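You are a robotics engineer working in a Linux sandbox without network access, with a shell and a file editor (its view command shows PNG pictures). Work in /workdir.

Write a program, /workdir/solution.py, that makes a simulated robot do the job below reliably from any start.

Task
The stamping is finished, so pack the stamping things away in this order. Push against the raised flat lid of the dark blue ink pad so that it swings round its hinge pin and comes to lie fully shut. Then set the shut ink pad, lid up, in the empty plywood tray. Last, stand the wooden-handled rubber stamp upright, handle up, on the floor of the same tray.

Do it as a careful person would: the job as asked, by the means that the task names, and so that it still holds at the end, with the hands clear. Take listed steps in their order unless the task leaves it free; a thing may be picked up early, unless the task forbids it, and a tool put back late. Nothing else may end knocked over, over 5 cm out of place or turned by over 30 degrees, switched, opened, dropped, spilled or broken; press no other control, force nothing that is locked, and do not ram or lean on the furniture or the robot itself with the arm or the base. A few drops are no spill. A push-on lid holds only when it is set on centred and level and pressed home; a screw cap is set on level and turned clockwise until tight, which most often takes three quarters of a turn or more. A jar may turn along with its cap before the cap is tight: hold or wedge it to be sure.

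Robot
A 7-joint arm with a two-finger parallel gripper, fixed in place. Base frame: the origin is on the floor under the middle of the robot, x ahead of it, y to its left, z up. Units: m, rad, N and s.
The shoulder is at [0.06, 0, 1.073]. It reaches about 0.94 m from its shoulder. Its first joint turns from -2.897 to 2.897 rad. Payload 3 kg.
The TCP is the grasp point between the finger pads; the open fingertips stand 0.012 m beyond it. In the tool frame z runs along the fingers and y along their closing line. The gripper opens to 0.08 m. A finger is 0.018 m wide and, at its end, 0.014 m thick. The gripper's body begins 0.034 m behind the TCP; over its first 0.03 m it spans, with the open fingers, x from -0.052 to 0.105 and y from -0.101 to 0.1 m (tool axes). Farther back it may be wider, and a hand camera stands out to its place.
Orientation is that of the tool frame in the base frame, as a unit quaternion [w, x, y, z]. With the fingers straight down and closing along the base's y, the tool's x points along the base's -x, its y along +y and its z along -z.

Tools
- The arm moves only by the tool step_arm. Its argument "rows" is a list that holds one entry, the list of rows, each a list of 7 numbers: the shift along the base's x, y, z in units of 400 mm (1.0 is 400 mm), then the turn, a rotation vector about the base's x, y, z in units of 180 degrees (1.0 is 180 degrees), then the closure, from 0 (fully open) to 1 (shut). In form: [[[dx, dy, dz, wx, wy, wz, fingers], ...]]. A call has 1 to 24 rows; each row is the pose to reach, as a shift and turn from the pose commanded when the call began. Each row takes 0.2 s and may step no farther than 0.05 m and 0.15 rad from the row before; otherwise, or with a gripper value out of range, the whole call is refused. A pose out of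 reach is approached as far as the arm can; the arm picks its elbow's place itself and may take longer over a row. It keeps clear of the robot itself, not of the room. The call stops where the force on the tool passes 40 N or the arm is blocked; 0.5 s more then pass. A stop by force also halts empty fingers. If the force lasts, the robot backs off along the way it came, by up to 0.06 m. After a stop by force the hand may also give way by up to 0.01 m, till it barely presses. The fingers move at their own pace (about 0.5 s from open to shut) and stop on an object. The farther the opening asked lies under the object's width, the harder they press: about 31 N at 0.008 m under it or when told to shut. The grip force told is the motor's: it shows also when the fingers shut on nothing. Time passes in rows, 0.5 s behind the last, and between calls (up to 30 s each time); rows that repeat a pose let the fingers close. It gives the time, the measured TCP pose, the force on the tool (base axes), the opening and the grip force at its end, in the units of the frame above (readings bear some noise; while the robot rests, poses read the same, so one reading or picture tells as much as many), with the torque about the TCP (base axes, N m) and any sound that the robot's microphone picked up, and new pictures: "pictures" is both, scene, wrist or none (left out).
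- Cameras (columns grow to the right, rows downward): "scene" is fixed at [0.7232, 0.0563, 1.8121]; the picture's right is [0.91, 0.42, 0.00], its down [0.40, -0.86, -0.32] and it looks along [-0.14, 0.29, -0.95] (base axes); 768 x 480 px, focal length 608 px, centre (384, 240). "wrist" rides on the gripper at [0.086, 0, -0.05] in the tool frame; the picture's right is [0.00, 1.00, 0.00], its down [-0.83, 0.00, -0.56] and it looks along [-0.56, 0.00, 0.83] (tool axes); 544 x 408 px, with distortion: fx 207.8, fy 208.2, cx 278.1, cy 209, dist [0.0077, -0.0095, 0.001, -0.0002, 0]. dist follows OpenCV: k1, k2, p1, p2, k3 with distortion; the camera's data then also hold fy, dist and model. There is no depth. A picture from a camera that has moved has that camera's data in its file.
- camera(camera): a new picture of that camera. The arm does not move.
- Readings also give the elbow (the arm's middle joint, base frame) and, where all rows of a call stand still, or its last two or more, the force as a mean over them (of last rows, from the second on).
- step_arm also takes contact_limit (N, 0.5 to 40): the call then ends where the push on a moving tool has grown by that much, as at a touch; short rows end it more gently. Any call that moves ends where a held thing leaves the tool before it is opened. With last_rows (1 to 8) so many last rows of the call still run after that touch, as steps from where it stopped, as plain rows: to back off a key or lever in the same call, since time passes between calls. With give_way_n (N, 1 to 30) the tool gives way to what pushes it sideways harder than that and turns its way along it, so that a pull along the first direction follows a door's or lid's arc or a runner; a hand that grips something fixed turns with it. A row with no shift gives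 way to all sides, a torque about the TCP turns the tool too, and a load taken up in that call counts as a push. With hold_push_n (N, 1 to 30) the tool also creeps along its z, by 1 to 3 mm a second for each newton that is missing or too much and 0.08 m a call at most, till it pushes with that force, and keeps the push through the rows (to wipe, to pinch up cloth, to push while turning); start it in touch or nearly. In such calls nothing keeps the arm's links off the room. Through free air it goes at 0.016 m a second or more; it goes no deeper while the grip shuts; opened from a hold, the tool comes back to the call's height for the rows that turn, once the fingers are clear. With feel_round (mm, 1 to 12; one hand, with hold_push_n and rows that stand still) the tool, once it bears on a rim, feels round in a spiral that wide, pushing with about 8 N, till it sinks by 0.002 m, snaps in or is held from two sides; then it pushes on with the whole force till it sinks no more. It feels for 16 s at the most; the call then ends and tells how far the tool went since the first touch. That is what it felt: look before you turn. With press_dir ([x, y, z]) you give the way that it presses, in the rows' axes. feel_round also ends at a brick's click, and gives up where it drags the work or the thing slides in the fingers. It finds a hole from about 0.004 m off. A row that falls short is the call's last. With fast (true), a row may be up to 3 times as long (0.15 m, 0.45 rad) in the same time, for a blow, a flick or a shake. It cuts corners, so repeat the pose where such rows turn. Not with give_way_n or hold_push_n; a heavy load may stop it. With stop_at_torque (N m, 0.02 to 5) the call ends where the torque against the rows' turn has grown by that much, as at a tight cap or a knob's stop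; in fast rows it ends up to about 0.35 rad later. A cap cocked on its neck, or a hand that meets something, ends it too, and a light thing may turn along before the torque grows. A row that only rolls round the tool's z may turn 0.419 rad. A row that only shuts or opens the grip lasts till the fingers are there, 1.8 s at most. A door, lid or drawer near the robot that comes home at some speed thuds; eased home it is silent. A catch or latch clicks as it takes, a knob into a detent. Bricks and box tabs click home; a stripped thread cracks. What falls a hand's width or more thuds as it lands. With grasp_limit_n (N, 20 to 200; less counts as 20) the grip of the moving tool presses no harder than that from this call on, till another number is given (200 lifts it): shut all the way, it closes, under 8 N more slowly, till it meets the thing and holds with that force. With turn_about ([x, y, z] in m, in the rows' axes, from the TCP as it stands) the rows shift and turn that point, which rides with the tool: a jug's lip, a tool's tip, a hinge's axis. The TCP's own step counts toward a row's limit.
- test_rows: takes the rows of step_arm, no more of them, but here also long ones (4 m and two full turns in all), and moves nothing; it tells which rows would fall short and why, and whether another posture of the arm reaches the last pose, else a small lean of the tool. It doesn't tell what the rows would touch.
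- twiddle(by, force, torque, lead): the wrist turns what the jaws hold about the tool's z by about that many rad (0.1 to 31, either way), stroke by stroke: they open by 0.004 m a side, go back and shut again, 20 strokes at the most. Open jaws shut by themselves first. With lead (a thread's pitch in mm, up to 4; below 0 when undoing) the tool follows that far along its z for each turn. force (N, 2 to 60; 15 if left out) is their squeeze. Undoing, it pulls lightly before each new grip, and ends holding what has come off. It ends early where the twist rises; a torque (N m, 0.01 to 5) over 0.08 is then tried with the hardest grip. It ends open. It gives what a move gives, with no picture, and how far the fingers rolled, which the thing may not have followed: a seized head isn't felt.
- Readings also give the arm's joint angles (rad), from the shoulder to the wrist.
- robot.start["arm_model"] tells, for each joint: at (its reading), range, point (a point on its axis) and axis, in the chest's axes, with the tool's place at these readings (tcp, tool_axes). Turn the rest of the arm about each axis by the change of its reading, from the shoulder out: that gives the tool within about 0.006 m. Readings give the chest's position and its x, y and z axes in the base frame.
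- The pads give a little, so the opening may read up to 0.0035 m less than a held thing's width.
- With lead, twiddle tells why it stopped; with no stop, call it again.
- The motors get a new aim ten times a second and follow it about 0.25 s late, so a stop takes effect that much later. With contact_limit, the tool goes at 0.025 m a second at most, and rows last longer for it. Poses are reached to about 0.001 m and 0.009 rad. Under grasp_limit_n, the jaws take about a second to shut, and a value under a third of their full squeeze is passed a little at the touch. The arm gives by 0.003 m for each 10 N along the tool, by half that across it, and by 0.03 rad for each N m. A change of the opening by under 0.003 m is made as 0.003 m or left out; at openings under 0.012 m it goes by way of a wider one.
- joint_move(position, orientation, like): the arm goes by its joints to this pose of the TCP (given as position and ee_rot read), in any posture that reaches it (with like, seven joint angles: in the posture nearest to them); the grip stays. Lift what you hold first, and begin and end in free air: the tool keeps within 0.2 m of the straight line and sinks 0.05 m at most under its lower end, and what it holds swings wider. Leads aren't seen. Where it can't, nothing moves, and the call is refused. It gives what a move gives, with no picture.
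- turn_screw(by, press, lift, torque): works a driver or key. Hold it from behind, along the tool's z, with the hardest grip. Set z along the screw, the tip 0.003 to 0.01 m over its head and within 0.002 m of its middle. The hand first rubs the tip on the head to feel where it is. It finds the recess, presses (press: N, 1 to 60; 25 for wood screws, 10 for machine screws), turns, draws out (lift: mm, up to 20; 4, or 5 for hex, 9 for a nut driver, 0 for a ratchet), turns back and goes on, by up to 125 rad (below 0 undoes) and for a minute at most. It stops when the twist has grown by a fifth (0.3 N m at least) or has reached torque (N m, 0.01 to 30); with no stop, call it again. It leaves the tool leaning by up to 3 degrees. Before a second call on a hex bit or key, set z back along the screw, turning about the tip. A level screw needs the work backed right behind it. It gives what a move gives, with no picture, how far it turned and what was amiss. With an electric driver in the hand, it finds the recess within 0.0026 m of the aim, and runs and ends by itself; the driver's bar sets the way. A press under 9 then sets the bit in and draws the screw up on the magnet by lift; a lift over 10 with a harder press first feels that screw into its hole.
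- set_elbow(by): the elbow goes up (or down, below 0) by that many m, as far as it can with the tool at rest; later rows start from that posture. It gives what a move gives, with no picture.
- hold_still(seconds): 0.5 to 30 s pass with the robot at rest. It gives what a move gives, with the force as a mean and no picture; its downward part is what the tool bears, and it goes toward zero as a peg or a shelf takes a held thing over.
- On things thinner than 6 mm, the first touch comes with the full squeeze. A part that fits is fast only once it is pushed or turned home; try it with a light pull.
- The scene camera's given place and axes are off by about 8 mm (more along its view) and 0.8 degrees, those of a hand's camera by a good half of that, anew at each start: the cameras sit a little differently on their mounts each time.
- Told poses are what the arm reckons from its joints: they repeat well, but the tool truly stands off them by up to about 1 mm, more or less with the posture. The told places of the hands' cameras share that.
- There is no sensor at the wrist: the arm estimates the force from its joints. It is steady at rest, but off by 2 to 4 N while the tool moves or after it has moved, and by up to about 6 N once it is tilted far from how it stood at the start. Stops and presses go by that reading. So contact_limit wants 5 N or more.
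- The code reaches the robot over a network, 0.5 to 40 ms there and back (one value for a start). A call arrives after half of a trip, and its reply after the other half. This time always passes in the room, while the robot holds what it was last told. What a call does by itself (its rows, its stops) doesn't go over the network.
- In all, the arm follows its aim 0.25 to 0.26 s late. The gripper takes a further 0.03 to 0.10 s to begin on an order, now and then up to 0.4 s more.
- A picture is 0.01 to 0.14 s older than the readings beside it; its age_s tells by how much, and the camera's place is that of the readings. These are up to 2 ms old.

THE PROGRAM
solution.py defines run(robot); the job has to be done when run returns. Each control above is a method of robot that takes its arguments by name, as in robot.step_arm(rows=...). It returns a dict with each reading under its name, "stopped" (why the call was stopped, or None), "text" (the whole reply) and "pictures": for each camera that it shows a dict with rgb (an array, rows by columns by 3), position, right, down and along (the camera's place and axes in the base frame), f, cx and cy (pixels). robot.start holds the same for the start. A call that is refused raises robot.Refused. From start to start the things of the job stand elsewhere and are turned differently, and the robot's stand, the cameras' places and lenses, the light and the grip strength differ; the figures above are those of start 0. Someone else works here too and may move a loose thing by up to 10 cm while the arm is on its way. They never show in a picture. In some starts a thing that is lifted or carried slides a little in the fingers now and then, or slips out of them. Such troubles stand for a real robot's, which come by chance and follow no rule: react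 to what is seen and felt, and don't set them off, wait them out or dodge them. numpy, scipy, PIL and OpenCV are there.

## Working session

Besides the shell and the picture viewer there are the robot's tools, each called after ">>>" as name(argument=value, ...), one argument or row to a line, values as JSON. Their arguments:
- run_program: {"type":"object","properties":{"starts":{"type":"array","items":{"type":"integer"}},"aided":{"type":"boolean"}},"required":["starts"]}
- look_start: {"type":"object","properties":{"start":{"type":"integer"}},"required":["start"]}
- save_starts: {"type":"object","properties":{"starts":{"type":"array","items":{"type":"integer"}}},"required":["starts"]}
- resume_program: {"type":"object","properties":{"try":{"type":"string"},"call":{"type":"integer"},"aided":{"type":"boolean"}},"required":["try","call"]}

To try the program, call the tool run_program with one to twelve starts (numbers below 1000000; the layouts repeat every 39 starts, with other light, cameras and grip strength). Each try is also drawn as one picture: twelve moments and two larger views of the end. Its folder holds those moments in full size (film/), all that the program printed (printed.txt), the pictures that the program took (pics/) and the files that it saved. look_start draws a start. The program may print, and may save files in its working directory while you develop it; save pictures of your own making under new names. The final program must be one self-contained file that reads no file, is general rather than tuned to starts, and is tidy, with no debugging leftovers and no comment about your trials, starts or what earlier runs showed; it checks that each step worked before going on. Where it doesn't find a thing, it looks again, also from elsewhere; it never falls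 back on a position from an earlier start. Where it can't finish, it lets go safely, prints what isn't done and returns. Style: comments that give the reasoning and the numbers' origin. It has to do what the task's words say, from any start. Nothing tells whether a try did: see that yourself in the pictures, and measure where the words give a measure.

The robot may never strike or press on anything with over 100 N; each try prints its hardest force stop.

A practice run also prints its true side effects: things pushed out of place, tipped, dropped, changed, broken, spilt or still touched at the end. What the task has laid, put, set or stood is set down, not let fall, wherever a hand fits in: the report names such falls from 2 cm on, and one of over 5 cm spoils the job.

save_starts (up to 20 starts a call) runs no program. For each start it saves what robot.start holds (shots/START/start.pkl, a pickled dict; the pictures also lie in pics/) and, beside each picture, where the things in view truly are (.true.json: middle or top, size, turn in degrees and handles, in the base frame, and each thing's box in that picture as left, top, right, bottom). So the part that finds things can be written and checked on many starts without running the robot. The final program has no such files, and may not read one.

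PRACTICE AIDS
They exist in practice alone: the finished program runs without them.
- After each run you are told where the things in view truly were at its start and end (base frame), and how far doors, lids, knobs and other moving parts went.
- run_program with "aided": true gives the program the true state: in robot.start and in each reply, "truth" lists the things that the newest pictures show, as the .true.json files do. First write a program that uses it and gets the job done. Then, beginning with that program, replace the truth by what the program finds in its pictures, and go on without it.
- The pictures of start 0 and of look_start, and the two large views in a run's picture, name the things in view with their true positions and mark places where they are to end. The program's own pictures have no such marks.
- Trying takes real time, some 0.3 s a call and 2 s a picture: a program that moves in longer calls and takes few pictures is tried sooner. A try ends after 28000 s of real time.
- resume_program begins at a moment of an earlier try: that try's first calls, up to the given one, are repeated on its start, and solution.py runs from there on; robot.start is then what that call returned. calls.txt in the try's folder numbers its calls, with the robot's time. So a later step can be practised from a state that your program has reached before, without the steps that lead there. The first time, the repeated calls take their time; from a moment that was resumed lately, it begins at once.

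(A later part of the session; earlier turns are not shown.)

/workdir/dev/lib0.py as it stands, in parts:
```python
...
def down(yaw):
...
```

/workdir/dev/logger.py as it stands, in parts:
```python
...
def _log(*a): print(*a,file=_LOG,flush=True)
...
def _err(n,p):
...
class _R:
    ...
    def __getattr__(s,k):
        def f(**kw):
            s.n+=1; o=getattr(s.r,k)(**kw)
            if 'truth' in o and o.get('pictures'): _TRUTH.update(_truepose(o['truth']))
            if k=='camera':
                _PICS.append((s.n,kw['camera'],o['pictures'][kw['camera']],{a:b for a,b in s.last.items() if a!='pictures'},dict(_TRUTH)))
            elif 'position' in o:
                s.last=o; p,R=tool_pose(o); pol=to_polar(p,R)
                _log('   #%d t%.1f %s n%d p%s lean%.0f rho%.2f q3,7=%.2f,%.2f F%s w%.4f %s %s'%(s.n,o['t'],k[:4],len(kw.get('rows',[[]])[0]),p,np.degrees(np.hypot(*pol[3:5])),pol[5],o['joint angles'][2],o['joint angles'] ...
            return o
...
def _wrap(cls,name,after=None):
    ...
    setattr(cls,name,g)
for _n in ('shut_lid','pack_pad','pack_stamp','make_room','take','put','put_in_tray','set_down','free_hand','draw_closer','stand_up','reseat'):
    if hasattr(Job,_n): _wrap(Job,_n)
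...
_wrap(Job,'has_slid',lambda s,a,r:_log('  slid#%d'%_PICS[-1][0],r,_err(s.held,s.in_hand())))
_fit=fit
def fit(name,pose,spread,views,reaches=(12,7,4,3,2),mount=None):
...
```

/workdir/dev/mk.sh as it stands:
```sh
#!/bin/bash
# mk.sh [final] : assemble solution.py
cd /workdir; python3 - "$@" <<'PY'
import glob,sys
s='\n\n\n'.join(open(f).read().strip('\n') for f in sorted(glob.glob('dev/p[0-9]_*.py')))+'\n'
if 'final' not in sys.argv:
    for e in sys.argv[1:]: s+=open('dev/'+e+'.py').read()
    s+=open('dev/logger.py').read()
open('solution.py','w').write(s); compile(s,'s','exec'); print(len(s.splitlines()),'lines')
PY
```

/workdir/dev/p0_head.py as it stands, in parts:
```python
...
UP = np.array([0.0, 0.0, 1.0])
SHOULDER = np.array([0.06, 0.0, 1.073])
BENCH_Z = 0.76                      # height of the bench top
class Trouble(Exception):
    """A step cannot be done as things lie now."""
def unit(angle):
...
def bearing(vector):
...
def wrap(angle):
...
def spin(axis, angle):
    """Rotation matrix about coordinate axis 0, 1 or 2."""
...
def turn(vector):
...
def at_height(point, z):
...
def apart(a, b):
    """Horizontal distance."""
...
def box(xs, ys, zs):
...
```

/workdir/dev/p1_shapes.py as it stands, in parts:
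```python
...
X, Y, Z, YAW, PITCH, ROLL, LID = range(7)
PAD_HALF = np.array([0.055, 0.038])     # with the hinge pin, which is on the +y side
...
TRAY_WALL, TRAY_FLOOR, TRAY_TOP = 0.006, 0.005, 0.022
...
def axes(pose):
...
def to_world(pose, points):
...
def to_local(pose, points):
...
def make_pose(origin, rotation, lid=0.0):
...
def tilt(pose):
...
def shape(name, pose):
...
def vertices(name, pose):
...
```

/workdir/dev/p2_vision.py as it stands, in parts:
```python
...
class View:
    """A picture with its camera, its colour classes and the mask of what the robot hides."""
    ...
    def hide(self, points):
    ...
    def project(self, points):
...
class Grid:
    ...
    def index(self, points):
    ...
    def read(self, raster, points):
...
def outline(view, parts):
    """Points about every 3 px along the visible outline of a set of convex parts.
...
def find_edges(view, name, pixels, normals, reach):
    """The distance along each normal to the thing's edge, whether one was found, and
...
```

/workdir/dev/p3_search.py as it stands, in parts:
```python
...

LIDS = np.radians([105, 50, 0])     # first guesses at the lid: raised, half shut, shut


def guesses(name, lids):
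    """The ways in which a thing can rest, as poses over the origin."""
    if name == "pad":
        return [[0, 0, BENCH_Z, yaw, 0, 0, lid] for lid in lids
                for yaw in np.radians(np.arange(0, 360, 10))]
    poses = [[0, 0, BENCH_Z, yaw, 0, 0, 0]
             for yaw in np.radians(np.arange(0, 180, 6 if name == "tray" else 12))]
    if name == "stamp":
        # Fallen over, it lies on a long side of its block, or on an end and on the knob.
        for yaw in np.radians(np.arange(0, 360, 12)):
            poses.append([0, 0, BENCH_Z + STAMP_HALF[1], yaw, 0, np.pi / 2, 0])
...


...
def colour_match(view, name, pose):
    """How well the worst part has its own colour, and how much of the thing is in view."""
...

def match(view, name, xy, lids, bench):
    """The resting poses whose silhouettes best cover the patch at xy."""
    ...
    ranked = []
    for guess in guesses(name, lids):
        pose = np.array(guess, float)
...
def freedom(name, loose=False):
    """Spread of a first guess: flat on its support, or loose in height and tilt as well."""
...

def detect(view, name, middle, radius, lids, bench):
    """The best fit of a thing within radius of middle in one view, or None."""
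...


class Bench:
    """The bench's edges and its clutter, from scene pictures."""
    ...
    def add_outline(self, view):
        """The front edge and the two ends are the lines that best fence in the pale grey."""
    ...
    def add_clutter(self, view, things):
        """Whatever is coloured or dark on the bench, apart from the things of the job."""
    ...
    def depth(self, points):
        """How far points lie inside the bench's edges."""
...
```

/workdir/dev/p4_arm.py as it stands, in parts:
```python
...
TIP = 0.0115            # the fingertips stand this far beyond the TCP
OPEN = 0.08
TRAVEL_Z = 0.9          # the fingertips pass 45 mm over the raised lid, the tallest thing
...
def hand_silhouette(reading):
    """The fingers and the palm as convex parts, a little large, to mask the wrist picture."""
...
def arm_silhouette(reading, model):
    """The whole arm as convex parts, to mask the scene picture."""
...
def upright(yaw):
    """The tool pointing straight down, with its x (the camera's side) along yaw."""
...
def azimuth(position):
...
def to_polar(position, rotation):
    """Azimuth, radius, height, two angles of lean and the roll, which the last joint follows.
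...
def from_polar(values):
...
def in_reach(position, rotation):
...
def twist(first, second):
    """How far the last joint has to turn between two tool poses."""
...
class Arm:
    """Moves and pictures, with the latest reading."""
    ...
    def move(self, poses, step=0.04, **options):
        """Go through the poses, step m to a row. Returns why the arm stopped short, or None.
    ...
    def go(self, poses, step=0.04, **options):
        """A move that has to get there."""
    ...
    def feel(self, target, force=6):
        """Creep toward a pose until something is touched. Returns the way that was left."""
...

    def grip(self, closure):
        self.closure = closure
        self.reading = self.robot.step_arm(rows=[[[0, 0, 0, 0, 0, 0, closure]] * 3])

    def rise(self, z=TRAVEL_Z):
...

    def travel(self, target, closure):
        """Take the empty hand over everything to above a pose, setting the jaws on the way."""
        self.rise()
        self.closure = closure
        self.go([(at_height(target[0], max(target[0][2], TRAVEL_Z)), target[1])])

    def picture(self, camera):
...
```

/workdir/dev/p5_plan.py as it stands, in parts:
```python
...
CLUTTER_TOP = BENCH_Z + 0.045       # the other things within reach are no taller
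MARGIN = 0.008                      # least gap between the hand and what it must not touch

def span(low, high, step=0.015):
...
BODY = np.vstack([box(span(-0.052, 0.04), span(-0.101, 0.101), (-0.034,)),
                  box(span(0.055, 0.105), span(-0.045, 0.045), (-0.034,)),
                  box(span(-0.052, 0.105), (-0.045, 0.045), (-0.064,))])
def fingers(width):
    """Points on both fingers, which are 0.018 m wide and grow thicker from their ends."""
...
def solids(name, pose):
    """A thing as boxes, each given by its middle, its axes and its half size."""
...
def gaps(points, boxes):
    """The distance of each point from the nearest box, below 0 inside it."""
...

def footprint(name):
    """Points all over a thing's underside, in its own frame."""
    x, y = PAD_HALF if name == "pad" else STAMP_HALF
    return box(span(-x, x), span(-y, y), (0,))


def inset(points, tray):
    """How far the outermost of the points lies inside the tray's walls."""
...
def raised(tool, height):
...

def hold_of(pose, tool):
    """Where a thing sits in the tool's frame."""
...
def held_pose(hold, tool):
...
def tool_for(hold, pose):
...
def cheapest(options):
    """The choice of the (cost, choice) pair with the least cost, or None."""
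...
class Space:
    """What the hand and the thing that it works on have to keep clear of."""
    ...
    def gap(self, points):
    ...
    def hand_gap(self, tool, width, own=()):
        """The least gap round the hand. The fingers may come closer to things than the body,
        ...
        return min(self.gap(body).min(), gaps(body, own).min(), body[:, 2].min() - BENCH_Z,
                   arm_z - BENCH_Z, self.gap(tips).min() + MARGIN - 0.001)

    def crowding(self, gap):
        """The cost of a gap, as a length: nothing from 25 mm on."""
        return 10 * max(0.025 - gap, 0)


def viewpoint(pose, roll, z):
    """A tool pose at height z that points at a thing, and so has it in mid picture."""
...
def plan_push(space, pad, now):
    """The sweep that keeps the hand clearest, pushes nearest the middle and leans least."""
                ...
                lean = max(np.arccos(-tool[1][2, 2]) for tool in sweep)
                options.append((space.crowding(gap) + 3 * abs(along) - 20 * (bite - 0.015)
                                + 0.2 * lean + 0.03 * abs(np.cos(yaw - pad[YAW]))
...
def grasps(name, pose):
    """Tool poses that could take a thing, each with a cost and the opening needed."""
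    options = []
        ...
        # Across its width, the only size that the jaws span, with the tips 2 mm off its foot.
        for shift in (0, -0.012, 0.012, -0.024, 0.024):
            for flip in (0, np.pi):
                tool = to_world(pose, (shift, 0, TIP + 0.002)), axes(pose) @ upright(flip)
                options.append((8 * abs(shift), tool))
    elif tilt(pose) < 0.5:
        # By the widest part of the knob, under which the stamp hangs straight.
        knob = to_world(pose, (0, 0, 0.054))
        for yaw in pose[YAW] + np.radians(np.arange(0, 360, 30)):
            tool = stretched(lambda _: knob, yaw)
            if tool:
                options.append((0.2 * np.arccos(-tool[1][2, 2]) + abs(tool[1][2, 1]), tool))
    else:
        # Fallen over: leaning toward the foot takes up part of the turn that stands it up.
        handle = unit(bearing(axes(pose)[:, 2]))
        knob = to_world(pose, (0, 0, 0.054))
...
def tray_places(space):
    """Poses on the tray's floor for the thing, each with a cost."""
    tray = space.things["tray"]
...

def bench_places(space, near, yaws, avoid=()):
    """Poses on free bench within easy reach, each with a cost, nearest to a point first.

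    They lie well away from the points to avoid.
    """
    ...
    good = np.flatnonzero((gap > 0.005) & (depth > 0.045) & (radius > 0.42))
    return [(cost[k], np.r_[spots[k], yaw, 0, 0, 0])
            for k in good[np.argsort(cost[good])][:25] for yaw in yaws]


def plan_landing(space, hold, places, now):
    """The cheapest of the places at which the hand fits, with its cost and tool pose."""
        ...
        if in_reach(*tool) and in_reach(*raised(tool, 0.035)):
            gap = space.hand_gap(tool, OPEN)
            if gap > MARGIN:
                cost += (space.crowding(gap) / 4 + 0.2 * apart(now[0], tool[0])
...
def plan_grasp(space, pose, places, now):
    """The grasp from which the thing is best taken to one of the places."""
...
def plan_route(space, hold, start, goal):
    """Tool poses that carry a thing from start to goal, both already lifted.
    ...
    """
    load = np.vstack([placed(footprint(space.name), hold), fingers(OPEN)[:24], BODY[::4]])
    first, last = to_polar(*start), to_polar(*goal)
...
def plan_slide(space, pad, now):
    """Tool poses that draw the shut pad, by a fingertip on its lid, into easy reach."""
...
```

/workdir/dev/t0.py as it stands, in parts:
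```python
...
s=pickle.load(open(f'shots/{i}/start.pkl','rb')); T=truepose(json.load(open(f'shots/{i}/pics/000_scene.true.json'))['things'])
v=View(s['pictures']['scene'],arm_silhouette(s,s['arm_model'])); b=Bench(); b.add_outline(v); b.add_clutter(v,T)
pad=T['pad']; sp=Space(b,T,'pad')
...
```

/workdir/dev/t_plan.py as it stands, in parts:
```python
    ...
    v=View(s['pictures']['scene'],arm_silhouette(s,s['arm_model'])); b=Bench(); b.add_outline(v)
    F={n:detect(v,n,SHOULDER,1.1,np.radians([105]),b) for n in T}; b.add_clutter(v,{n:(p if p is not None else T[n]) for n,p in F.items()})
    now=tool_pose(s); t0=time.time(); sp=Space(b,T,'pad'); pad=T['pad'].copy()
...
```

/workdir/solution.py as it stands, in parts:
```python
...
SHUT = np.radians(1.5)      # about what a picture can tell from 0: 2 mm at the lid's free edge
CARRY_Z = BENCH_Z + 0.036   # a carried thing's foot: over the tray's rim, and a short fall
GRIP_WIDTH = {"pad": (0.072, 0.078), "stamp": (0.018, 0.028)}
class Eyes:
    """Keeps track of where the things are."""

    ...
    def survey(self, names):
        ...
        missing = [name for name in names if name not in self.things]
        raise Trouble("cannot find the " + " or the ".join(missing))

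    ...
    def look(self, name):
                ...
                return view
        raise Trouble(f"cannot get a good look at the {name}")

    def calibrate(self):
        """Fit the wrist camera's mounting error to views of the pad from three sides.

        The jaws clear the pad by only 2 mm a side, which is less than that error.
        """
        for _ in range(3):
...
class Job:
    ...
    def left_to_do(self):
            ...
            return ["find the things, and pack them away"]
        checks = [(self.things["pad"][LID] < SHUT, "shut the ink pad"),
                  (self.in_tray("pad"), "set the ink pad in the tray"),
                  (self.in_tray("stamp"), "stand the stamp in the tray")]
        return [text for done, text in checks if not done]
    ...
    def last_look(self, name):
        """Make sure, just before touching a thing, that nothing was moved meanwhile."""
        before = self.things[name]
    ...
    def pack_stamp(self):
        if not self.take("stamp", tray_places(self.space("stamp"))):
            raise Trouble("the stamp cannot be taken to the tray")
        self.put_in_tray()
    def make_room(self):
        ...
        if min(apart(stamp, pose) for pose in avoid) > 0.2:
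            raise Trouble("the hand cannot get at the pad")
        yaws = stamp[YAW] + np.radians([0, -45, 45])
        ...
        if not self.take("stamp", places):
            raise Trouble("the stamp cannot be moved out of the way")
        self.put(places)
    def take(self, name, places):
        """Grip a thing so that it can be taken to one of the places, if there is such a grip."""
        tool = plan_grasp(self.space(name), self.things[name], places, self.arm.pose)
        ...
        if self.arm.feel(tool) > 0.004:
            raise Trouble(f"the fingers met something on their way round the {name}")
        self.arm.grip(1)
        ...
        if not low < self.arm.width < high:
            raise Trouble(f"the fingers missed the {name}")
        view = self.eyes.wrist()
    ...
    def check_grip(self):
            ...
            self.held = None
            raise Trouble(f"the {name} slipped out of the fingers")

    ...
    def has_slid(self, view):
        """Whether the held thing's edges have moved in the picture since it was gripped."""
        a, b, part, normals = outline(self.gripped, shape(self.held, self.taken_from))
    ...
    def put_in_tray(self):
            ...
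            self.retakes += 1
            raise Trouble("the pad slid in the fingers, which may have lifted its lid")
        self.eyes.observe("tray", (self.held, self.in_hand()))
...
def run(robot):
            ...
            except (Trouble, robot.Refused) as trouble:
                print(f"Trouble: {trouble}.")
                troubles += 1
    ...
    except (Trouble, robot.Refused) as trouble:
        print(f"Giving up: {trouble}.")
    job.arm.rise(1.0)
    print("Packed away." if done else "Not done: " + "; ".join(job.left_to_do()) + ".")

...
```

```bash
cd /workdir && cat > dev/p6_job.py <<'EOF'

# ------------------------------------------------------------------------------- the job

THINGS = ("tray", "stamp", "pad")
AJAR = np.radians(3)        # a picture tells the lid's angle to about half of this
CARRY_Z = BENCH_Z + 0.036   # a carried thing's foot: over the tray's rim, yet a short fall
GRIP_WIDTH = {"pad": (0.072, 0.078), "stamp": (0.018, 0.028)}
RETAKES = 4                 # how often a thing is set down afresh after sliding or slipping


class Eyes:
    """Keeps track of where the things are."""

    def __init__(self, arm):
        self.arm, self.bench = arm, Bench()
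        self.things = {}        # the latest pose of each thing
        self.sure = set()       # those measured from close by and not disturbed since
        self.mount = np.zeros(6)

    def scene(self):
        parts = arm_silhouette(self.arm.reading, self.arm.robot.start["arm_model"])
        return View(self.arm.picture("scene"), parts)

    def wrist(self):
        return View(self.arm.picture("wrist"), hand_silhouette(self.arm.reading), self.mount)

    def survey(self, names):
        """Find things roughly in the scene picture. For any that the arm hides, it moves along
        the bench and looks with both cameras."""
        found = {}
        for swing in (None, 0.9, -0.9, 0.0, 0.45, -0.45):
            if swing is not None:
                heading = np.clip(wrap(self.bench.edges[0][0]) + swing, -2.6, 2.6)
                self.arm.travel(from_polar([heading, 0.52, 1.03, 0, 0, 0]))
            views = [self.scene()] if swing is None else [self.scene(), self.wrist()]
            self.bench.add_outline(views[0])
            for name, view in product(names, views):
                if found.get(name) is None:
                    found[name] = detect(view, name, SHOULDER, 1.0, self.bench)
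            missing = [name for name in names if found[name] is None]
            if not missing:
                if len(names) == len(THINGS):
                    self.bench.add_clutter(views[0], found)
                for name, pose in found.items():
                    self.things[name] = self.settle(name, pose)
                return
        raise Trouble("cannot find the " + " or the ".join(missing))

    def settle(self, name, pose):
        """Add to a newly found pose what its outline does not tell."""
        old, tray = self.things.get(name, pose), self.things.get("tray")
        if name == "pad" and pose[LID] < 0.3 and np.cos(pose[YAW] - old[YAW]) < 0:
            pose[YAW] += np.pi      # shut, it looks alike both ways round
        if name != "tray" and tray is not None and inset(pose[None, :3], tray) > 0:
            pose[Z] += TRAY_FLOOR
        return pose

    def locate(self, view, name):
        """A thing's pose if it is where it was, or within a shove of that; else None."""
        pose, share, _ = fit(name, self.things[name], freedom(name), [view])
        tint, visible = colour_match(view, name, pose)
        if share > 0.8 * min(1, 2 * visible) and tint > 0.5 and visible > 0.25:
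            return pose
        pose = detect(view, name, self.things[name], 0.2, self.bench)
        return None if pose is None else fit(name, self.settle(name, pose), freedom(name),
                                             [view])[0]

    def observe(self, view, focus):
        """Measure the thing in focus anew, and notice if another in view has been moved."""
        for name, old in list(self.things.items()):
            if colour_match(view, name, old)[1] < (0.3 if name == focus else 0.9):
                continue
            pose = self.locate(view, name)
            if pose is None:
                self.sure.discard(name)
            elif name == focus:
                self.things[name] = pose
                self.sure.add(name)
            elif apart(pose, old) > 0.02:       # slanting views are good to about half of that
                self.things[name] = pose
                self.sure.discard(name)

    def look(self, name):
        """Measure a thing from above, searching for it if it is not there."""
        for _ in range(4):
            expected = self.things[name]
            roll = np.clip(to_polar(*self.arm.pose)[5], -3.1, 1.5)
            self.arm.travel(viewpoint(expected, roll, TRAVEL_Z + 0.03 * (name == "tray")))
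            self.sure.discard(name)
            view = self.wrist()
            self.observe(view, name)
            if name not in self.sure:
                self.survey([name])
            elif apart(self.things[name], expected) < 0.04:
                if name != "tray" and not self.lies_flat(view, name):
                    self.measure_askew(name)
                return
        raise Trouble(f"cannot get a good look at the {name}")

    def walk_round(self, name):
        """Views of a thing from three sides, the first and the last opposite each other."""
        rolls = (0.8, -0.8, -2.35) if to_polar(*self.arm.pose)[5] > -0.8 else (-2.35, -0.8, 0.8)
        views = []
        for roll, z in zip(rolls, (TRAVEL_Z, TRAVEL_Z + 0.05, TRAVEL_Z)):
            self.arm.travel(viewpoint(self.things[name], roll, z))
            views.append(self.wrist())
        return views

    def lies_flat(self, view, name):
        """Whether a thing fits its picture as lying flat, and not across the tray's wall."""
        pose = self.things[name]
        walls = solids("tray", self.things["tray"])[1:]
        return (fit(name, pose, freedom(name), [view], (2,))[1] > 0.7
                and gaps(skin(name, pose), walls).min() > -0.002)

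    def measure_askew(self, name):
        """Fit height and tilt as well, for a thing that may have fallen onto something."""
        views = self.walk_round(name)
        starts = [self.things[name]]
        for view in views:
            starts += match(view, name, self.things[name][:2], self.bench)[:2]
        fits = [fit(name, self.settle(name, start.copy()), freedom(name, loose=True), views,
                    (20, 16, 12, 8, 5, 3, 2, 2)) for start in starts]
        pose, share, _ = max(fits, key=lambda result: result[1])
        if share < 0.5:
            self.sure.discard(name)
            raise Trouble(f"cannot make out how the {name} lies")
        if tilt(pose) < 0.06 and pose[Z] < BENCH_Z + TRAY_FLOOR + 0.004:
            pose = self.settle(name, np.r_[pose[:2], BENCH_Z, pose[YAW], 0, 0, pose[LID]])
        self.things[name] = pose

    def calibrate(self):
        """Fit the wrist camera's mounting error to views of the pad from three sides.

        The jaws clear the pad by only 2 mm a side, which is less than that error.
        """
        for _ in range(3):
            views, guess = self.walk_round("pad"), self.things["pad"].copy()
            # The error shifts the pad one way in one view and the other way in the opposite.
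            guess[:2] = np.mean([match(view, "pad", guess[:2], self.bench, [guess])[0][:2]
                                 for view in views[::2]], 0)
            pose, share, mount = fit("pad", guess, freedom("pad"), views,
                                     (20, 16, 12, 8, 5, 3, 2, 2), self.mount)
            if share > 0.8:
                self.mount, self.things["pad"] = mount, pose
                self.sure.add("pad")
                return
            self.arm.travel(from_polar([azimuth(guess), 0.5, 1.03, 0, 0, 0]))
            self.survey(["pad"])
        raise Trouble("the wrist camera's pictures of the pad do not agree")


class Hand:
    """Takes, carries and sets down a thing, and notices when it slides or slips out."""

    def __init__(self, arm, eyes):
        self.arm, self.eyes = arm, eyes
        self.name = None        # what is held,
        self.hold = None        # where it sits in the fingers,
        self.source = None      # where it was taken from
        self.first_view = None  # and how it looked then

    @property
    def pose(self):
        return held_pose(self.hold, self.arm.pose)

    def space(self, name):
        return Space(self.eyes.bench, self.eyes.things, name)

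    def last_look(self, name):
        """Make sure, just before touching a thing, that nothing was moved meanwhile."""
        before = self.eyes.things[name]
        self.eyes.observe(self.eyes.wrist(), name)
        now = self.eyes.things[name]
        if (len(self.eyes.sure) < len(THINGS) or apart(now, before) > 0.008
                or abs(wrap(now[YAW] - before[YAW])) > 0.15):
            raise Trouble("something is no longer where it was")

    def point_at(self, name, tool):
        """Bring the shut fingertips to a pose close to a thing, to push it from there."""
        self.arm.travel(tool)
        self.last_look(name)
        self.arm.grip(0)
        self.eyes.sure.discard(name)
        self.arm.go([tool], 0.01, contact_limit=8)

    def take(self, name, places):
        """Grip a thing so that it can be taken to one of the places, if there is such a grip."""
        things = self.eyes.things
        tool = plan_grasp(self.space(name), things[name], places, self.arm.pose)
        if tool is None:
            return False
        hold = hold_of(things[name], tool)
        self.arm.travel(backed(tool, 0.035))
        self.last_look(name)
        self.arm.go([backed(tool, 0.035)], 0.01, contact_limit=8)
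        self.last_look(name)
        tool = tool_for(hold, things[name])
        self.eyes.sure.discard(name)
        if JAWS[name] < OPEN:
            self.arm.grip(JAWS[name])
        self.arm.go([backed(tool, 0.022)], 0.01)
        if self.arm.feel(tool) > 0.004:
            self.arm.go([backed(tool, 0.035)], 0.01)
            raise Trouble(f"the fingers met something on their way round the {name}")
        self.arm.grip(0)
        low, high = GRIP_WIDTH[name]
        if not low < self.arm.width < high:
            self.arm.grip(JAWS[name])
            raise Trouble(f"the fingers missed the {name}")
        self.first_view = self.eyes.wrist()
        self.source = fit(name, things[name], freedom(name), [self.first_view])[0]
        self.name, self.hold = name, hold_of(self.source, self.arm.pose)
        return True

    def check_grip(self):
        if self.arm.width < 0.006:      # thinner than the stamp's neck
            name, pose = self.name, self.pose
            self.eyes.things[name] = self.eyes.settle(
                name, np.r_[pose[:2], BENCH_Z, pose[YAW], 0, 0, 0])
            self.name = None
            raise Trouble(f"the {name} slipped out of the fingers")

    def carry(self, poses, step=0.02):
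        try:
            self.arm.go(poses, step)
        finally:
            self.check_grip()

    def has_slid(self, view):
        """Whether the held thing's edges have moved in the picture since it was gripped."""
        a, b, part, normals = outline(self.first_view, shape(self.name, self.source))
        points = vertices(self.name, self.source)
        pixels = self.first_view.project(points[a] + part * (points[b] - points[a]))
        (then, found, _), (now, _, _) = (find_edges(v, self.name, pixels, normals, 10)
                                         for v in (self.first_view, view))
        return found.any() and np.percentile(abs(now - then)[found], 75) > 1.5

    def bring_over(self, places):
        """Carry the held thing to above the best of the places, which is returned."""
        space = self.space(self.name)
        landing = plan_landing(space, self.hold, places, self.arm.pose)
        if landing is None:
            raise Trouble(f"there is no room to set the {self.name} down")
        _, pose, tool = landing
        start = raised(self.arm.pose, max(CARRY_Z - lowest(self.name, self.pose), 0))
        goal = raised(tool, CARRY_Z - lowest(self.name, pose))
        route = plan_route(space, self.hold, start, goal)
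        self.carry(route[:1])
        self.carry(route[1:])
        return pose

    def lower(self, pose):
        """Lower the held thing till it is felt to stand."""
        tool = tool_for(self.hold, pose)
        over = raised(tool, CARRY_Z - lowest(self.name, pose) - 0.004)
        self.carry([over], 0.01)
        left = self.arm.feel(raised(tool, -0.008))
        self.check_grip()
        # A thing that slid stands up to 12 mm early; one on the tray's rim would stand earlier.
        if left > 0.008 + 0.012:
            self.carry([over])
            raise Trouble(f"the {self.name} met something on its way down")

    def let_go(self):
        name, pose = self.name, self.pose
        self.arm.grip(max(JAWS[name], 0.06))
        if tilt(pose) < 0.7:
            pose = self.eyes.settle(name, np.r_[pose[:2], BENCH_Z, pose[YAW], 0, 0, 0])
        self.eyes.things[name], self.name = pose, None

    def put(self, places):
        self.lower(self.bring_over(places))
        self.let_go()

    def empty(self):
        """Set whatever is still held on free bench or, failing that, straight down."""
        if self.name:
            # If the tray is not where it was, the spot that the thing left is the safest.
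            near = self.pose if "tray" in self.eyes.sure else self.source
            turns = [spin(2, self.pose[YAW] + a) for a in np.radians([0, -45, 45, -90, 90])]
            try:
                self.put(bench_places(self.space(self.name), near, turns))
            except Trouble as trouble:
                print(f"Trouble: {trouble}.")
        if self.name:
            self.arm.feel(raised(self.arm.pose, BENCH_Z - lowest(self.name, self.pose) - 0.005))
            self.let_go()


class Job:
    """The steps of the job; the next is always chosen from how the things were last seen."""

    def __init__(self, robot):
        self.arm = Arm(robot)
        self.eyes = Eyes(self.arm)
        self.hand = Hand(self.arm, self.eyes)
        self.things = self.eyes.things
        self.lid_pressed = False    # felt to be shut, and not jolted since
        self.packed = set()         # set down in the tray by hand, the pad with its lid shut
        self.retakes = RETAKES

    def lid_shut(self):
        return self.lid_pressed and self.things["pad"][LID] < AJAR

    def in_tray(self, name):
        pose = self.things[name]
        return (tilt(pose) < 0.06 and abs(pose[Z] - BENCH_Z - TRAY_FLOOR) < 0.003
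                and inset(to_world(pose, footprint(name)), self.things["tray"]) > -0.003)

    def left_to_do(self):
        if not self.things:
            return ["find the things and pack them away"]
        checks = [(self.lid_shut(), "shut the ink pad"),
                  (self.in_tray("pad"), "set the ink pad in the tray"),
                  (self.in_tray("stamp"), "stand the stamp in the tray")]
        return [text for done, text in checks if not done]

    def next_step(self):
        """Look at what was disturbed and do what is needed next; True if nothing is."""
        for name in THINGS:
            if name not in self.eyes.sure:
                self.eyes.look(name)
        if len(self.eyes.sure) < len(THINGS):
            return False
        if not self.lid_shut():
            self.shut_lid()
        elif not (self.in_tray("pad") and "pad" in self.packed):
            self.pack_pad()
        elif not (self.in_tray("stamp") and "stamp" in self.packed):
            self.pack_stamp()
        else:
            return True
        return False

    def shut_lid(self):
        sweep = plan_push(self.hand.space("pad"), self.things["pad"], self.arm.pose)
        if sweep is None:
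            return self.make_room()
        self.packed.discard("pad")
        self.hand.point_at("pad", sweep[0])
        self.arm.move(sweep[1:-1], 0.008, contact_limit=12)
        # Press on, till the lid is felt to lie on its base at the height of a shut pad.
        left = self.arm.feel(raised(sweep[-1], -0.008), force=8)
        self.lid_pressed = 0.002 < left < 0.012
        self.things["pad"][LID] = 0

    def pack(self, name):
        """Take a thing to the tray and set it down there; False if it cannot be gripped."""
        places = tray_places(self.hand.space(name))
        if self.in_tray(name):      # it fell in, or its lid had to be pressed again
            self.retakes -= 1
            if self.retakes < 0 or not self.hand.take(name, places):
                self.packed.add(name)
                return True
        elif not self.hand.take(name, places):
            return False
        # Sliding or falling jolts the lid open by a few degrees.
        pressed, self.lid_pressed = self.lid_pressed, name != "pad"
        pose = self.hand.bring_over(places)
        view = self.eyes.wrist()
        if name == "pad" and self.retakes > 0 and self.hand.has_slid(view):
            self.retakes -= 1
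            raise Trouble("the pad slid in the fingers, which may have lifted its lid")
        self.hand.lower(self.aim_afresh(view, pose))
        self.lid_pressed = pressed and not (name == "pad" and self.hand.has_slid(self.eyes.wrist()))
        self.hand.let_go()
        self.packed.add(name)
        self.eyes.sure.clear()
        return True

    def aim_afresh(self, view, pose):
        """The place in the tray, corrected by a last look at the tray from over it."""
        old = self.things["tray"]
        view.hide(vertices(self.hand.name, self.hand.pose))
        tray = self.eyes.locate(view, "tray")
        if tray is None or apart(tray, old) > 0.01 or abs(np.sin(tray[YAW] - old[YAW])) > 0.1:
            self.eyes.sure.discard("tray")
            raise Trouble("the tray is no longer where it was")
        tray[YAW] = old[YAW] + wrap(2 * (tray[YAW] - old[YAW])) / 2
        return np.r_[to_world(tray, to_local(old, pose[:3])),
                     pose[YAW] + tray[YAW] - old[YAW], 0, 0, 0]

    def pack_pad(self):
        if self.pack("pad"):
            return
        space, pad = self.hand.space("pad"), self.things["pad"]
        if pad[Z] > BENCH_Z + 0.001:
            return self.push_off_rim()
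        slide = not grasps("pad", pad) and plan_slide(space, pad, self.arm.pose)
        if not slide:
            return self.make_room()
        # So far out the hand has to lean, and leaning it cannot straddle the pad. So the
        # pad is first drawn closer; 3 mm past the touch the arm presses with about 8 N.
        self.hand.point_at("pad", raised(slide[0], 0.008))
        if self.arm.feel(raised(slide[0], -0.008)) < 0.002:
            raise Trouble("the finger missed the pad")
        press = self.arm.pose[0][2] - slide[0][0][2] - 0.003
        self.arm.go([raised(tool, press) for tool in slide], 0.008)
        self.things["pad"][:2] += (slide[-1][0] - slide[0][0])[:2]

    def push_off_rim(self):
        """Nudge a pad that fell across the tray's rim, till it lies flat on one side of it."""
        nudge = plan_nudge(self.hand.space("pad"), self.things["pad"], self.arm.pose)
        if nudge is None:
            return self.make_room()
        self.lid_pressed = False
        self.hand.point_at("pad", nudge[0])
        self.arm.move(nudge[1:], 0.005, contact_limit=6)
        self.eyes.sure.clear()

    def pack_stamp(self):
        if tilt(self.things["stamp"]) > 0.5:
            self.stand_up()
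        elif not self.pack("stamp"):
            raise Trouble("the stamp cannot be taken to the tray")

    def stand_up(self, avoid=()):
        """Stand the fallen stamp on the bench, or else lay it where there is room for that."""
        stamp = self.things["stamp"]
        # The hand cannot lean far enough to level the stamp, but it rights itself from 10
        # degrees, and from 30 when it lay on an end (tipping takes 28 and 50 degrees).
        under = axes(stamp).T @ -UP
        slant = turn((0.17 + max(tilt(stamp) - np.pi / 2, 0)) * unit(bearing(under) + np.pi / 2))
        for rotation in (slant, axes(stamp)):
            turns = [spin(2, yaw) @ rotation for yaw in np.radians(np.arange(0, 360, 30))]
            places = bench_places(self.hand.space("stamp"), stamp, turns,
                                  [self.things["tray"], *avoid])
            if self.hand.take("stamp", places):
                return self.hand.put(places)
        raise Trouble("the fallen stamp cannot be gripped")

    def make_room(self):
        """Stand the stamp aside, where it keeps the hand from the pad or the tray."""
        stamp, avoid = self.things["stamp"], [self.things["pad"], self.things["tray"]]
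        if min(apart(stamp, pose) for pose in avoid) > 0.2:
            raise Trouble("the hand cannot get at the pad")
        if tilt(stamp) > 0.5:
            return self.stand_up(avoid)
        turns = [spin(2, stamp[YAW] + a) for a in np.radians([0, -45, 45])]
        places = bench_places(self.hand.space("stamp"), stamp, turns, avoid)
        if not self.hand.take("stamp", places):
            raise Trouble("the stamp cannot be moved out of the way")
        self.hand.put(places)


def run(robot):
    job = Job(robot)
    done, troubles = False, 0
    try:
        job.eyes.survey(THINGS)
        job.eyes.calibrate()
        for _ in range(50):     # three steps do the job; the rest are for doing some again
            try:
                done = job.next_step()
            except (Trouble, robot.Refused) as trouble:
                print(f"Trouble: {trouble}.")
                troubles += 1
                job.hand.empty()
                job.eyes.sure.clear()
            if done or troubles > 15:
                break
    except (Trouble, robot.Refused) as trouble:
        print(f"Giving up: {trouble}.")
    job.arm.rise(1.0)
    print("Packed away." if done else "Not done: " + "; ".join(job.left_to_do()) + ".")
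EOF
python3 - <<'EOF'
import re
s=open('/workdir/dev/p3_search.py').read()
s=s.replace('''LIDS = np.radians([105, 50, 0])     # first guesses at the lid: raised, half shut, shut


def guesses(name, lids):''','def guesses(name):')
s=s.replace('''for lid in lids
                for yaw in np.radians(np.arange(0, 360, 10))]''','''for lid in np.radians([105, 50, 0])
                for yaw in np.radians(np.arange(0, 360, 10))]''')
s=s.replace("def match(view, name, xy, lids, bench):","def match(view, name, xy, bench, poses=None):")
s=s.replace("for guess in guesses(name, lids):","for guess in poses or guesses(name):")
s=s.replace("def detect(view, name, middle, radius, lids, bench):","def detect(view, name, middle, radius, bench):")
s=s.replace("match(view, name, xy, lids, bench)","match(view, name, xy, bench)")
open('/workdir/dev/p3_search.py','w').write(s)
for f in ('t_scene','t_plan'):
    s=open(f'/workdir/dev/{f}.py').read(); s=s.replace("np.radians([105]),b","b"); open(f'/workdir/dev/{f}.py','w').write(s)

s=open('/workdir/dev/p4_arm.py').read()
s=s.replace('''    def grip(self, closure):
        self.closure = closure
        self.reading = self.robot.step_arm(rows=[[[0, 0, 0, 0, 0, 0, closure]] * 3])
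''','''    def grip(self, opening):
        self.closure = 1 - opening / OPEN
        self.reading = self.robot.step_arm(rows=[[[0, 0, 0, 0, 0, 0, self.closure]] * 3])
''').replace('''    def travel(self, target, closure):
        """Take the empty hand over everything to above a pose, setting the jaws on the way."""
        self.rise()
        self.closure = closure
''','''    def travel(self, target):
        """Take the empty hand over everything to above a pose, opening it on the way."""
        self.rise()
        self.closure = 0.0
''')
open('/workdir/dev/p4_arm.py','w').write(s)

s=open('/workdir/dev/p5_plan.py').read()
s=s.replace('''MARGIN = 0.008 ''','''JAWS = {"pad": OPEN, "stamp": 0.045}    # the opening with which each thing is approached
MARGIN = 0.008 ''')
s=s.replace('''def inset(points''','''def skin(name, pose):
    """Points on a thing that show what it would run into."""
    return np.vstack([vertices(name, pose), to_world(pose, footprint(name, 0.004) + 0.003 * UP)])


def lowest(name, pose):
    return min(vertices(name, pose)[:, 2].min(), to_world(pose, footprint(name))[:, 2].min())


def inset(points''')
s=s.replace('''def footprint(name):''','''def footprint(name, step=0.015):''').replace("return box(span(-x, x), span(-y, y), (0,))","return box(span(-x, x, step), span(-y, y, step), (0,))")
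s=s.replace('''def hold_of(''','''def backed(tool, length):
    return tool[0] - length * tool[1][:, 2], tool[1]


def hold_of(''')
s=s.replace('''                   arm_z - BENCH_Z, self.gap(tips).min() + MARGIN - 0.001)

    def crowding(self, gap):
        """The cost of a gap, as a length: nothing from 25 mm on."""
        return 10 * max(0.025 - gap, 0)
''','''                   arm_z - BENCH_Z, self.gap(tips).min() + MARGIN - 0.001,
                   (tips[:, 2].min() - BENCH_Z) * 20)


def crowding(gap):
    """The cost of a gap, as a length: nothing from 25 mm on."""
    return 10 * max(0.025 - gap, 0)
''').replace("space.crowding","crowding")
s=s.replace('''        for shift in (0, -0.012, 0.012, -0.024, 0.024):
            for flip in (0, np.pi):
                tool = to_world(pose, (shift, 0, TIP + 0.002)), axes(pose) @ upright(flip)
                options.append((8 * abs(shift), tool))
''','''        for shift, z, flip in product((0, -0.012, 0.012, -0.024, 0.024), (0.002, 0.006),
                                      (0, np.pi)):
            if z == 0.002 or tilt(pose) > 0.06:     # tilted, one finger reaches lower
                tool = to_world(pose, (shift, 0, TIP + z)), axes(pose) @ upright(flip)
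                options.append((8 * abs(shift) + 50 * z, tool))
''')
s=s.replace('''        knob = to_world(pose, (0, 0, 0.054))
        for lean in np.radians([10, 17, 24, 31, 38]):
            for flip in (0, np.pi):
                rotation = turn(lean * np.cross(UP, handle)) @ upright(bearing(handle) + flip)
                lowest = (fingers(0) @ rotation.T)[:, 2].min()
                options.append((0, (at_height(knob, max(knob[2], BENCH_Z + 0.002 - lowest)),
                                    rotation)))
''','''        knob = to_world(pose, (0, 0, 0.058))
        for lean, flip in product(np.radians([0, 12, 18, 26, 33, 39]), (0, np.pi)):
            rotation = turn(lean * np.cross(handle, UP)) @ upright(bearing(handle) + flip)
            tips = knob[2] + (fingers(0) @ rotation.T)[:, 2].min()
            options.append((0, (knob + max(lowest(name, pose) + 0.002 - tips, 0) * UP, rotation)))
''')
s=s.replace("each with a cost and the opening needed.","each with a cost.")
s=s.replace("def bench_places(space, near, yaws, avoid=()):","def bench_places(space, near, turns, avoid=()):")
s=s.replace('''    They lie well away from the points to avoid.''','''    They have each of the given orientations, and lie well away from the points to avoid.''')
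s=s.replace('''    return [(cost[k], np.r_[spots[k], yaw, 0, 0, 0])
            for k in good[np.argsort(cost[good])][:25] for yaw in yaws]
''','''    poses = [make_pose(np.zeros(3), rotation) for rotation in turns]
    return [(cost[k], np.r_[spots[k] - lowest(space.name, pose) * UP, pose[3:]])
            for k in good[np.argsort(cost[good])][:60:4] for pose in poses]
''')
s=s.replace("gap = space.hand_gap(tool, OPEN)\n            if","gap = space.hand_gap(tool, max(JAWS[space.name], 0.06))\n            if")
s=s.replace("gap = space.hand_gap(tool, OPEN)\n        landing","gap = space.hand_gap(tool, JAWS[space.name])\n        landing")
s=s.replace("fingers(OPEN)[:24], BODY[::4]])","fingers(JAWS[space.name])[:24],\n                      BODY[::4]])")
s+='''

def plan_nudge(space, pad, now):
    """Tool poses that push the raised side of a tilted pad downhill and off the tray's wall."""
    walls = solids("tray", space.things["tray"])[1:]
    flat = np.r_[pad[:2], BENCH_Z + TRAY_FLOOR, pad[YAW], 0, 0, 0]
    downhill = bearing(axes(pad)[:, 2])
    options = []
    for veer in np.radians([0, -20, 20, -40, 40, -60, 60]):
        way = unit(downhill + veer)
        clear = [d for d in np.arange(0.01, 0.11, 0.004)
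                 if gaps(skin("pad", flat) + d * way, walls).min() > 0.003]
        if not clear or space.bench.depth(pad[:3] + clear[0] * way) < 0.03:
            continue
        # The push goes through the pad's middle, with the fingertips just over the rim.
        reach = (PAD_HALF / np.maximum(abs(way @ axes(flat))[:2], 1e-6)).min()
        touch = at_height(pad[:3] - (reach + 0.009) * way, BENCH_Z + TRAY_TOP + 0.002 + TIP)
        for flip in (0, np.pi):
            nudge = [(touch + d * way, upright(bearing(way) + flip)) for d in (-0.02, clear[0])]
            if all(in_reach(*tool) and space.hand_gap(tool, 0) > MARGIN for tool in nudge):
                options.append((clear[0] + 0.03 * abs(veer) + 0.002 * twist(now, nudge[0]), nudge))
    return cheapest(options)
'''
open('/workdir/dev/p5_plan.py','w').write(s)

s=open('/workdir/dev/logger.py').read()
a=s.index("for _n in ('shut_lid'"); b=s.index("_fit=fit")
s=s[:a]+'''for _n in ('shut_lid','pack_pad','pack_stamp','make_room','stand_up','push_off_rim'): _wrap(Job,_n)
for _n in ('take','put','lower','empty'): _wrap(Hand,_n)
_wrap(Eyes,'look')
_wrap(Eyes,'measure_askew',lambda s,a,r:_log('  ASKEW',_err(a[0],s.things[a[0]])))
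_wrap(Eyes,'survey',lambda s,a,r:_log('  survey',*[_err(n,s.things[n]) for n in a[0]]))
_wrap(Eyes,'calibrate',lambda s,a,r:_log('  mount',s.mount,_err('pad',s.things['pad'])))
_wrap(Eyes,'observe',lambda s,a,r:_log('  obs#%d'%_PICS[-1][0],_err(a[1],s.things[a[1]]),'unsure:',*[n for n in THINGS if n not in s.sure]))
_wrap(Hand,'has_slid',lambda s,a,r:_log('  slid#%d'%_PICS[-1][0],r,_err(s.name,s.pose)))
'''+s[b:]
s=s.replace("(o['stopped'] or '')[:90]","(o['stopped'] or '').replace('the force on the tool changed by as much as was asked','TOUCH').replace('stopped in row','r').replace('; the commanded pose is now the measured one','')[:120]").replace("q3,7=","q")
open('/workdir/dev/logger.py','w').write(s)
EOF
cat > dev/sum.py <<'EOF'
import sys,glob,re
for d in sorted(glob.glob('/workdir/runs/%s_*'%sys.argv[1].zfill(3))):
    L=open(d+'/log.txt').read().splitlines()
    steps=[]
    for l in L:
        if re.match(r'> (shut_lid|pack_|make_room|stand_up|push_off|put)',l): steps.append(l[2:].strip())
        elif l.startswith('! ') and (not steps or steps[-1]!='!'+l.split(': ',1)[1][:40]): steps.append('!'+l.split(': ',1)[1][:40])
        elif 'ASKEW' in l: steps.append('ASKEW')
        elif l.startswith('  survey'): steps.append('survey')
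        elif 'Error' in l: steps.append(l)
    m=[l for l in L if l.startswith('  mount')]
    print(d.split('_')[-1],L[-1],'|',', '.join(steps),'|',m[0].split('E')[-1] if m and 'E[' in m[0] else '')
EOF
dev/mk.sh
```

```text
1614 lines
```

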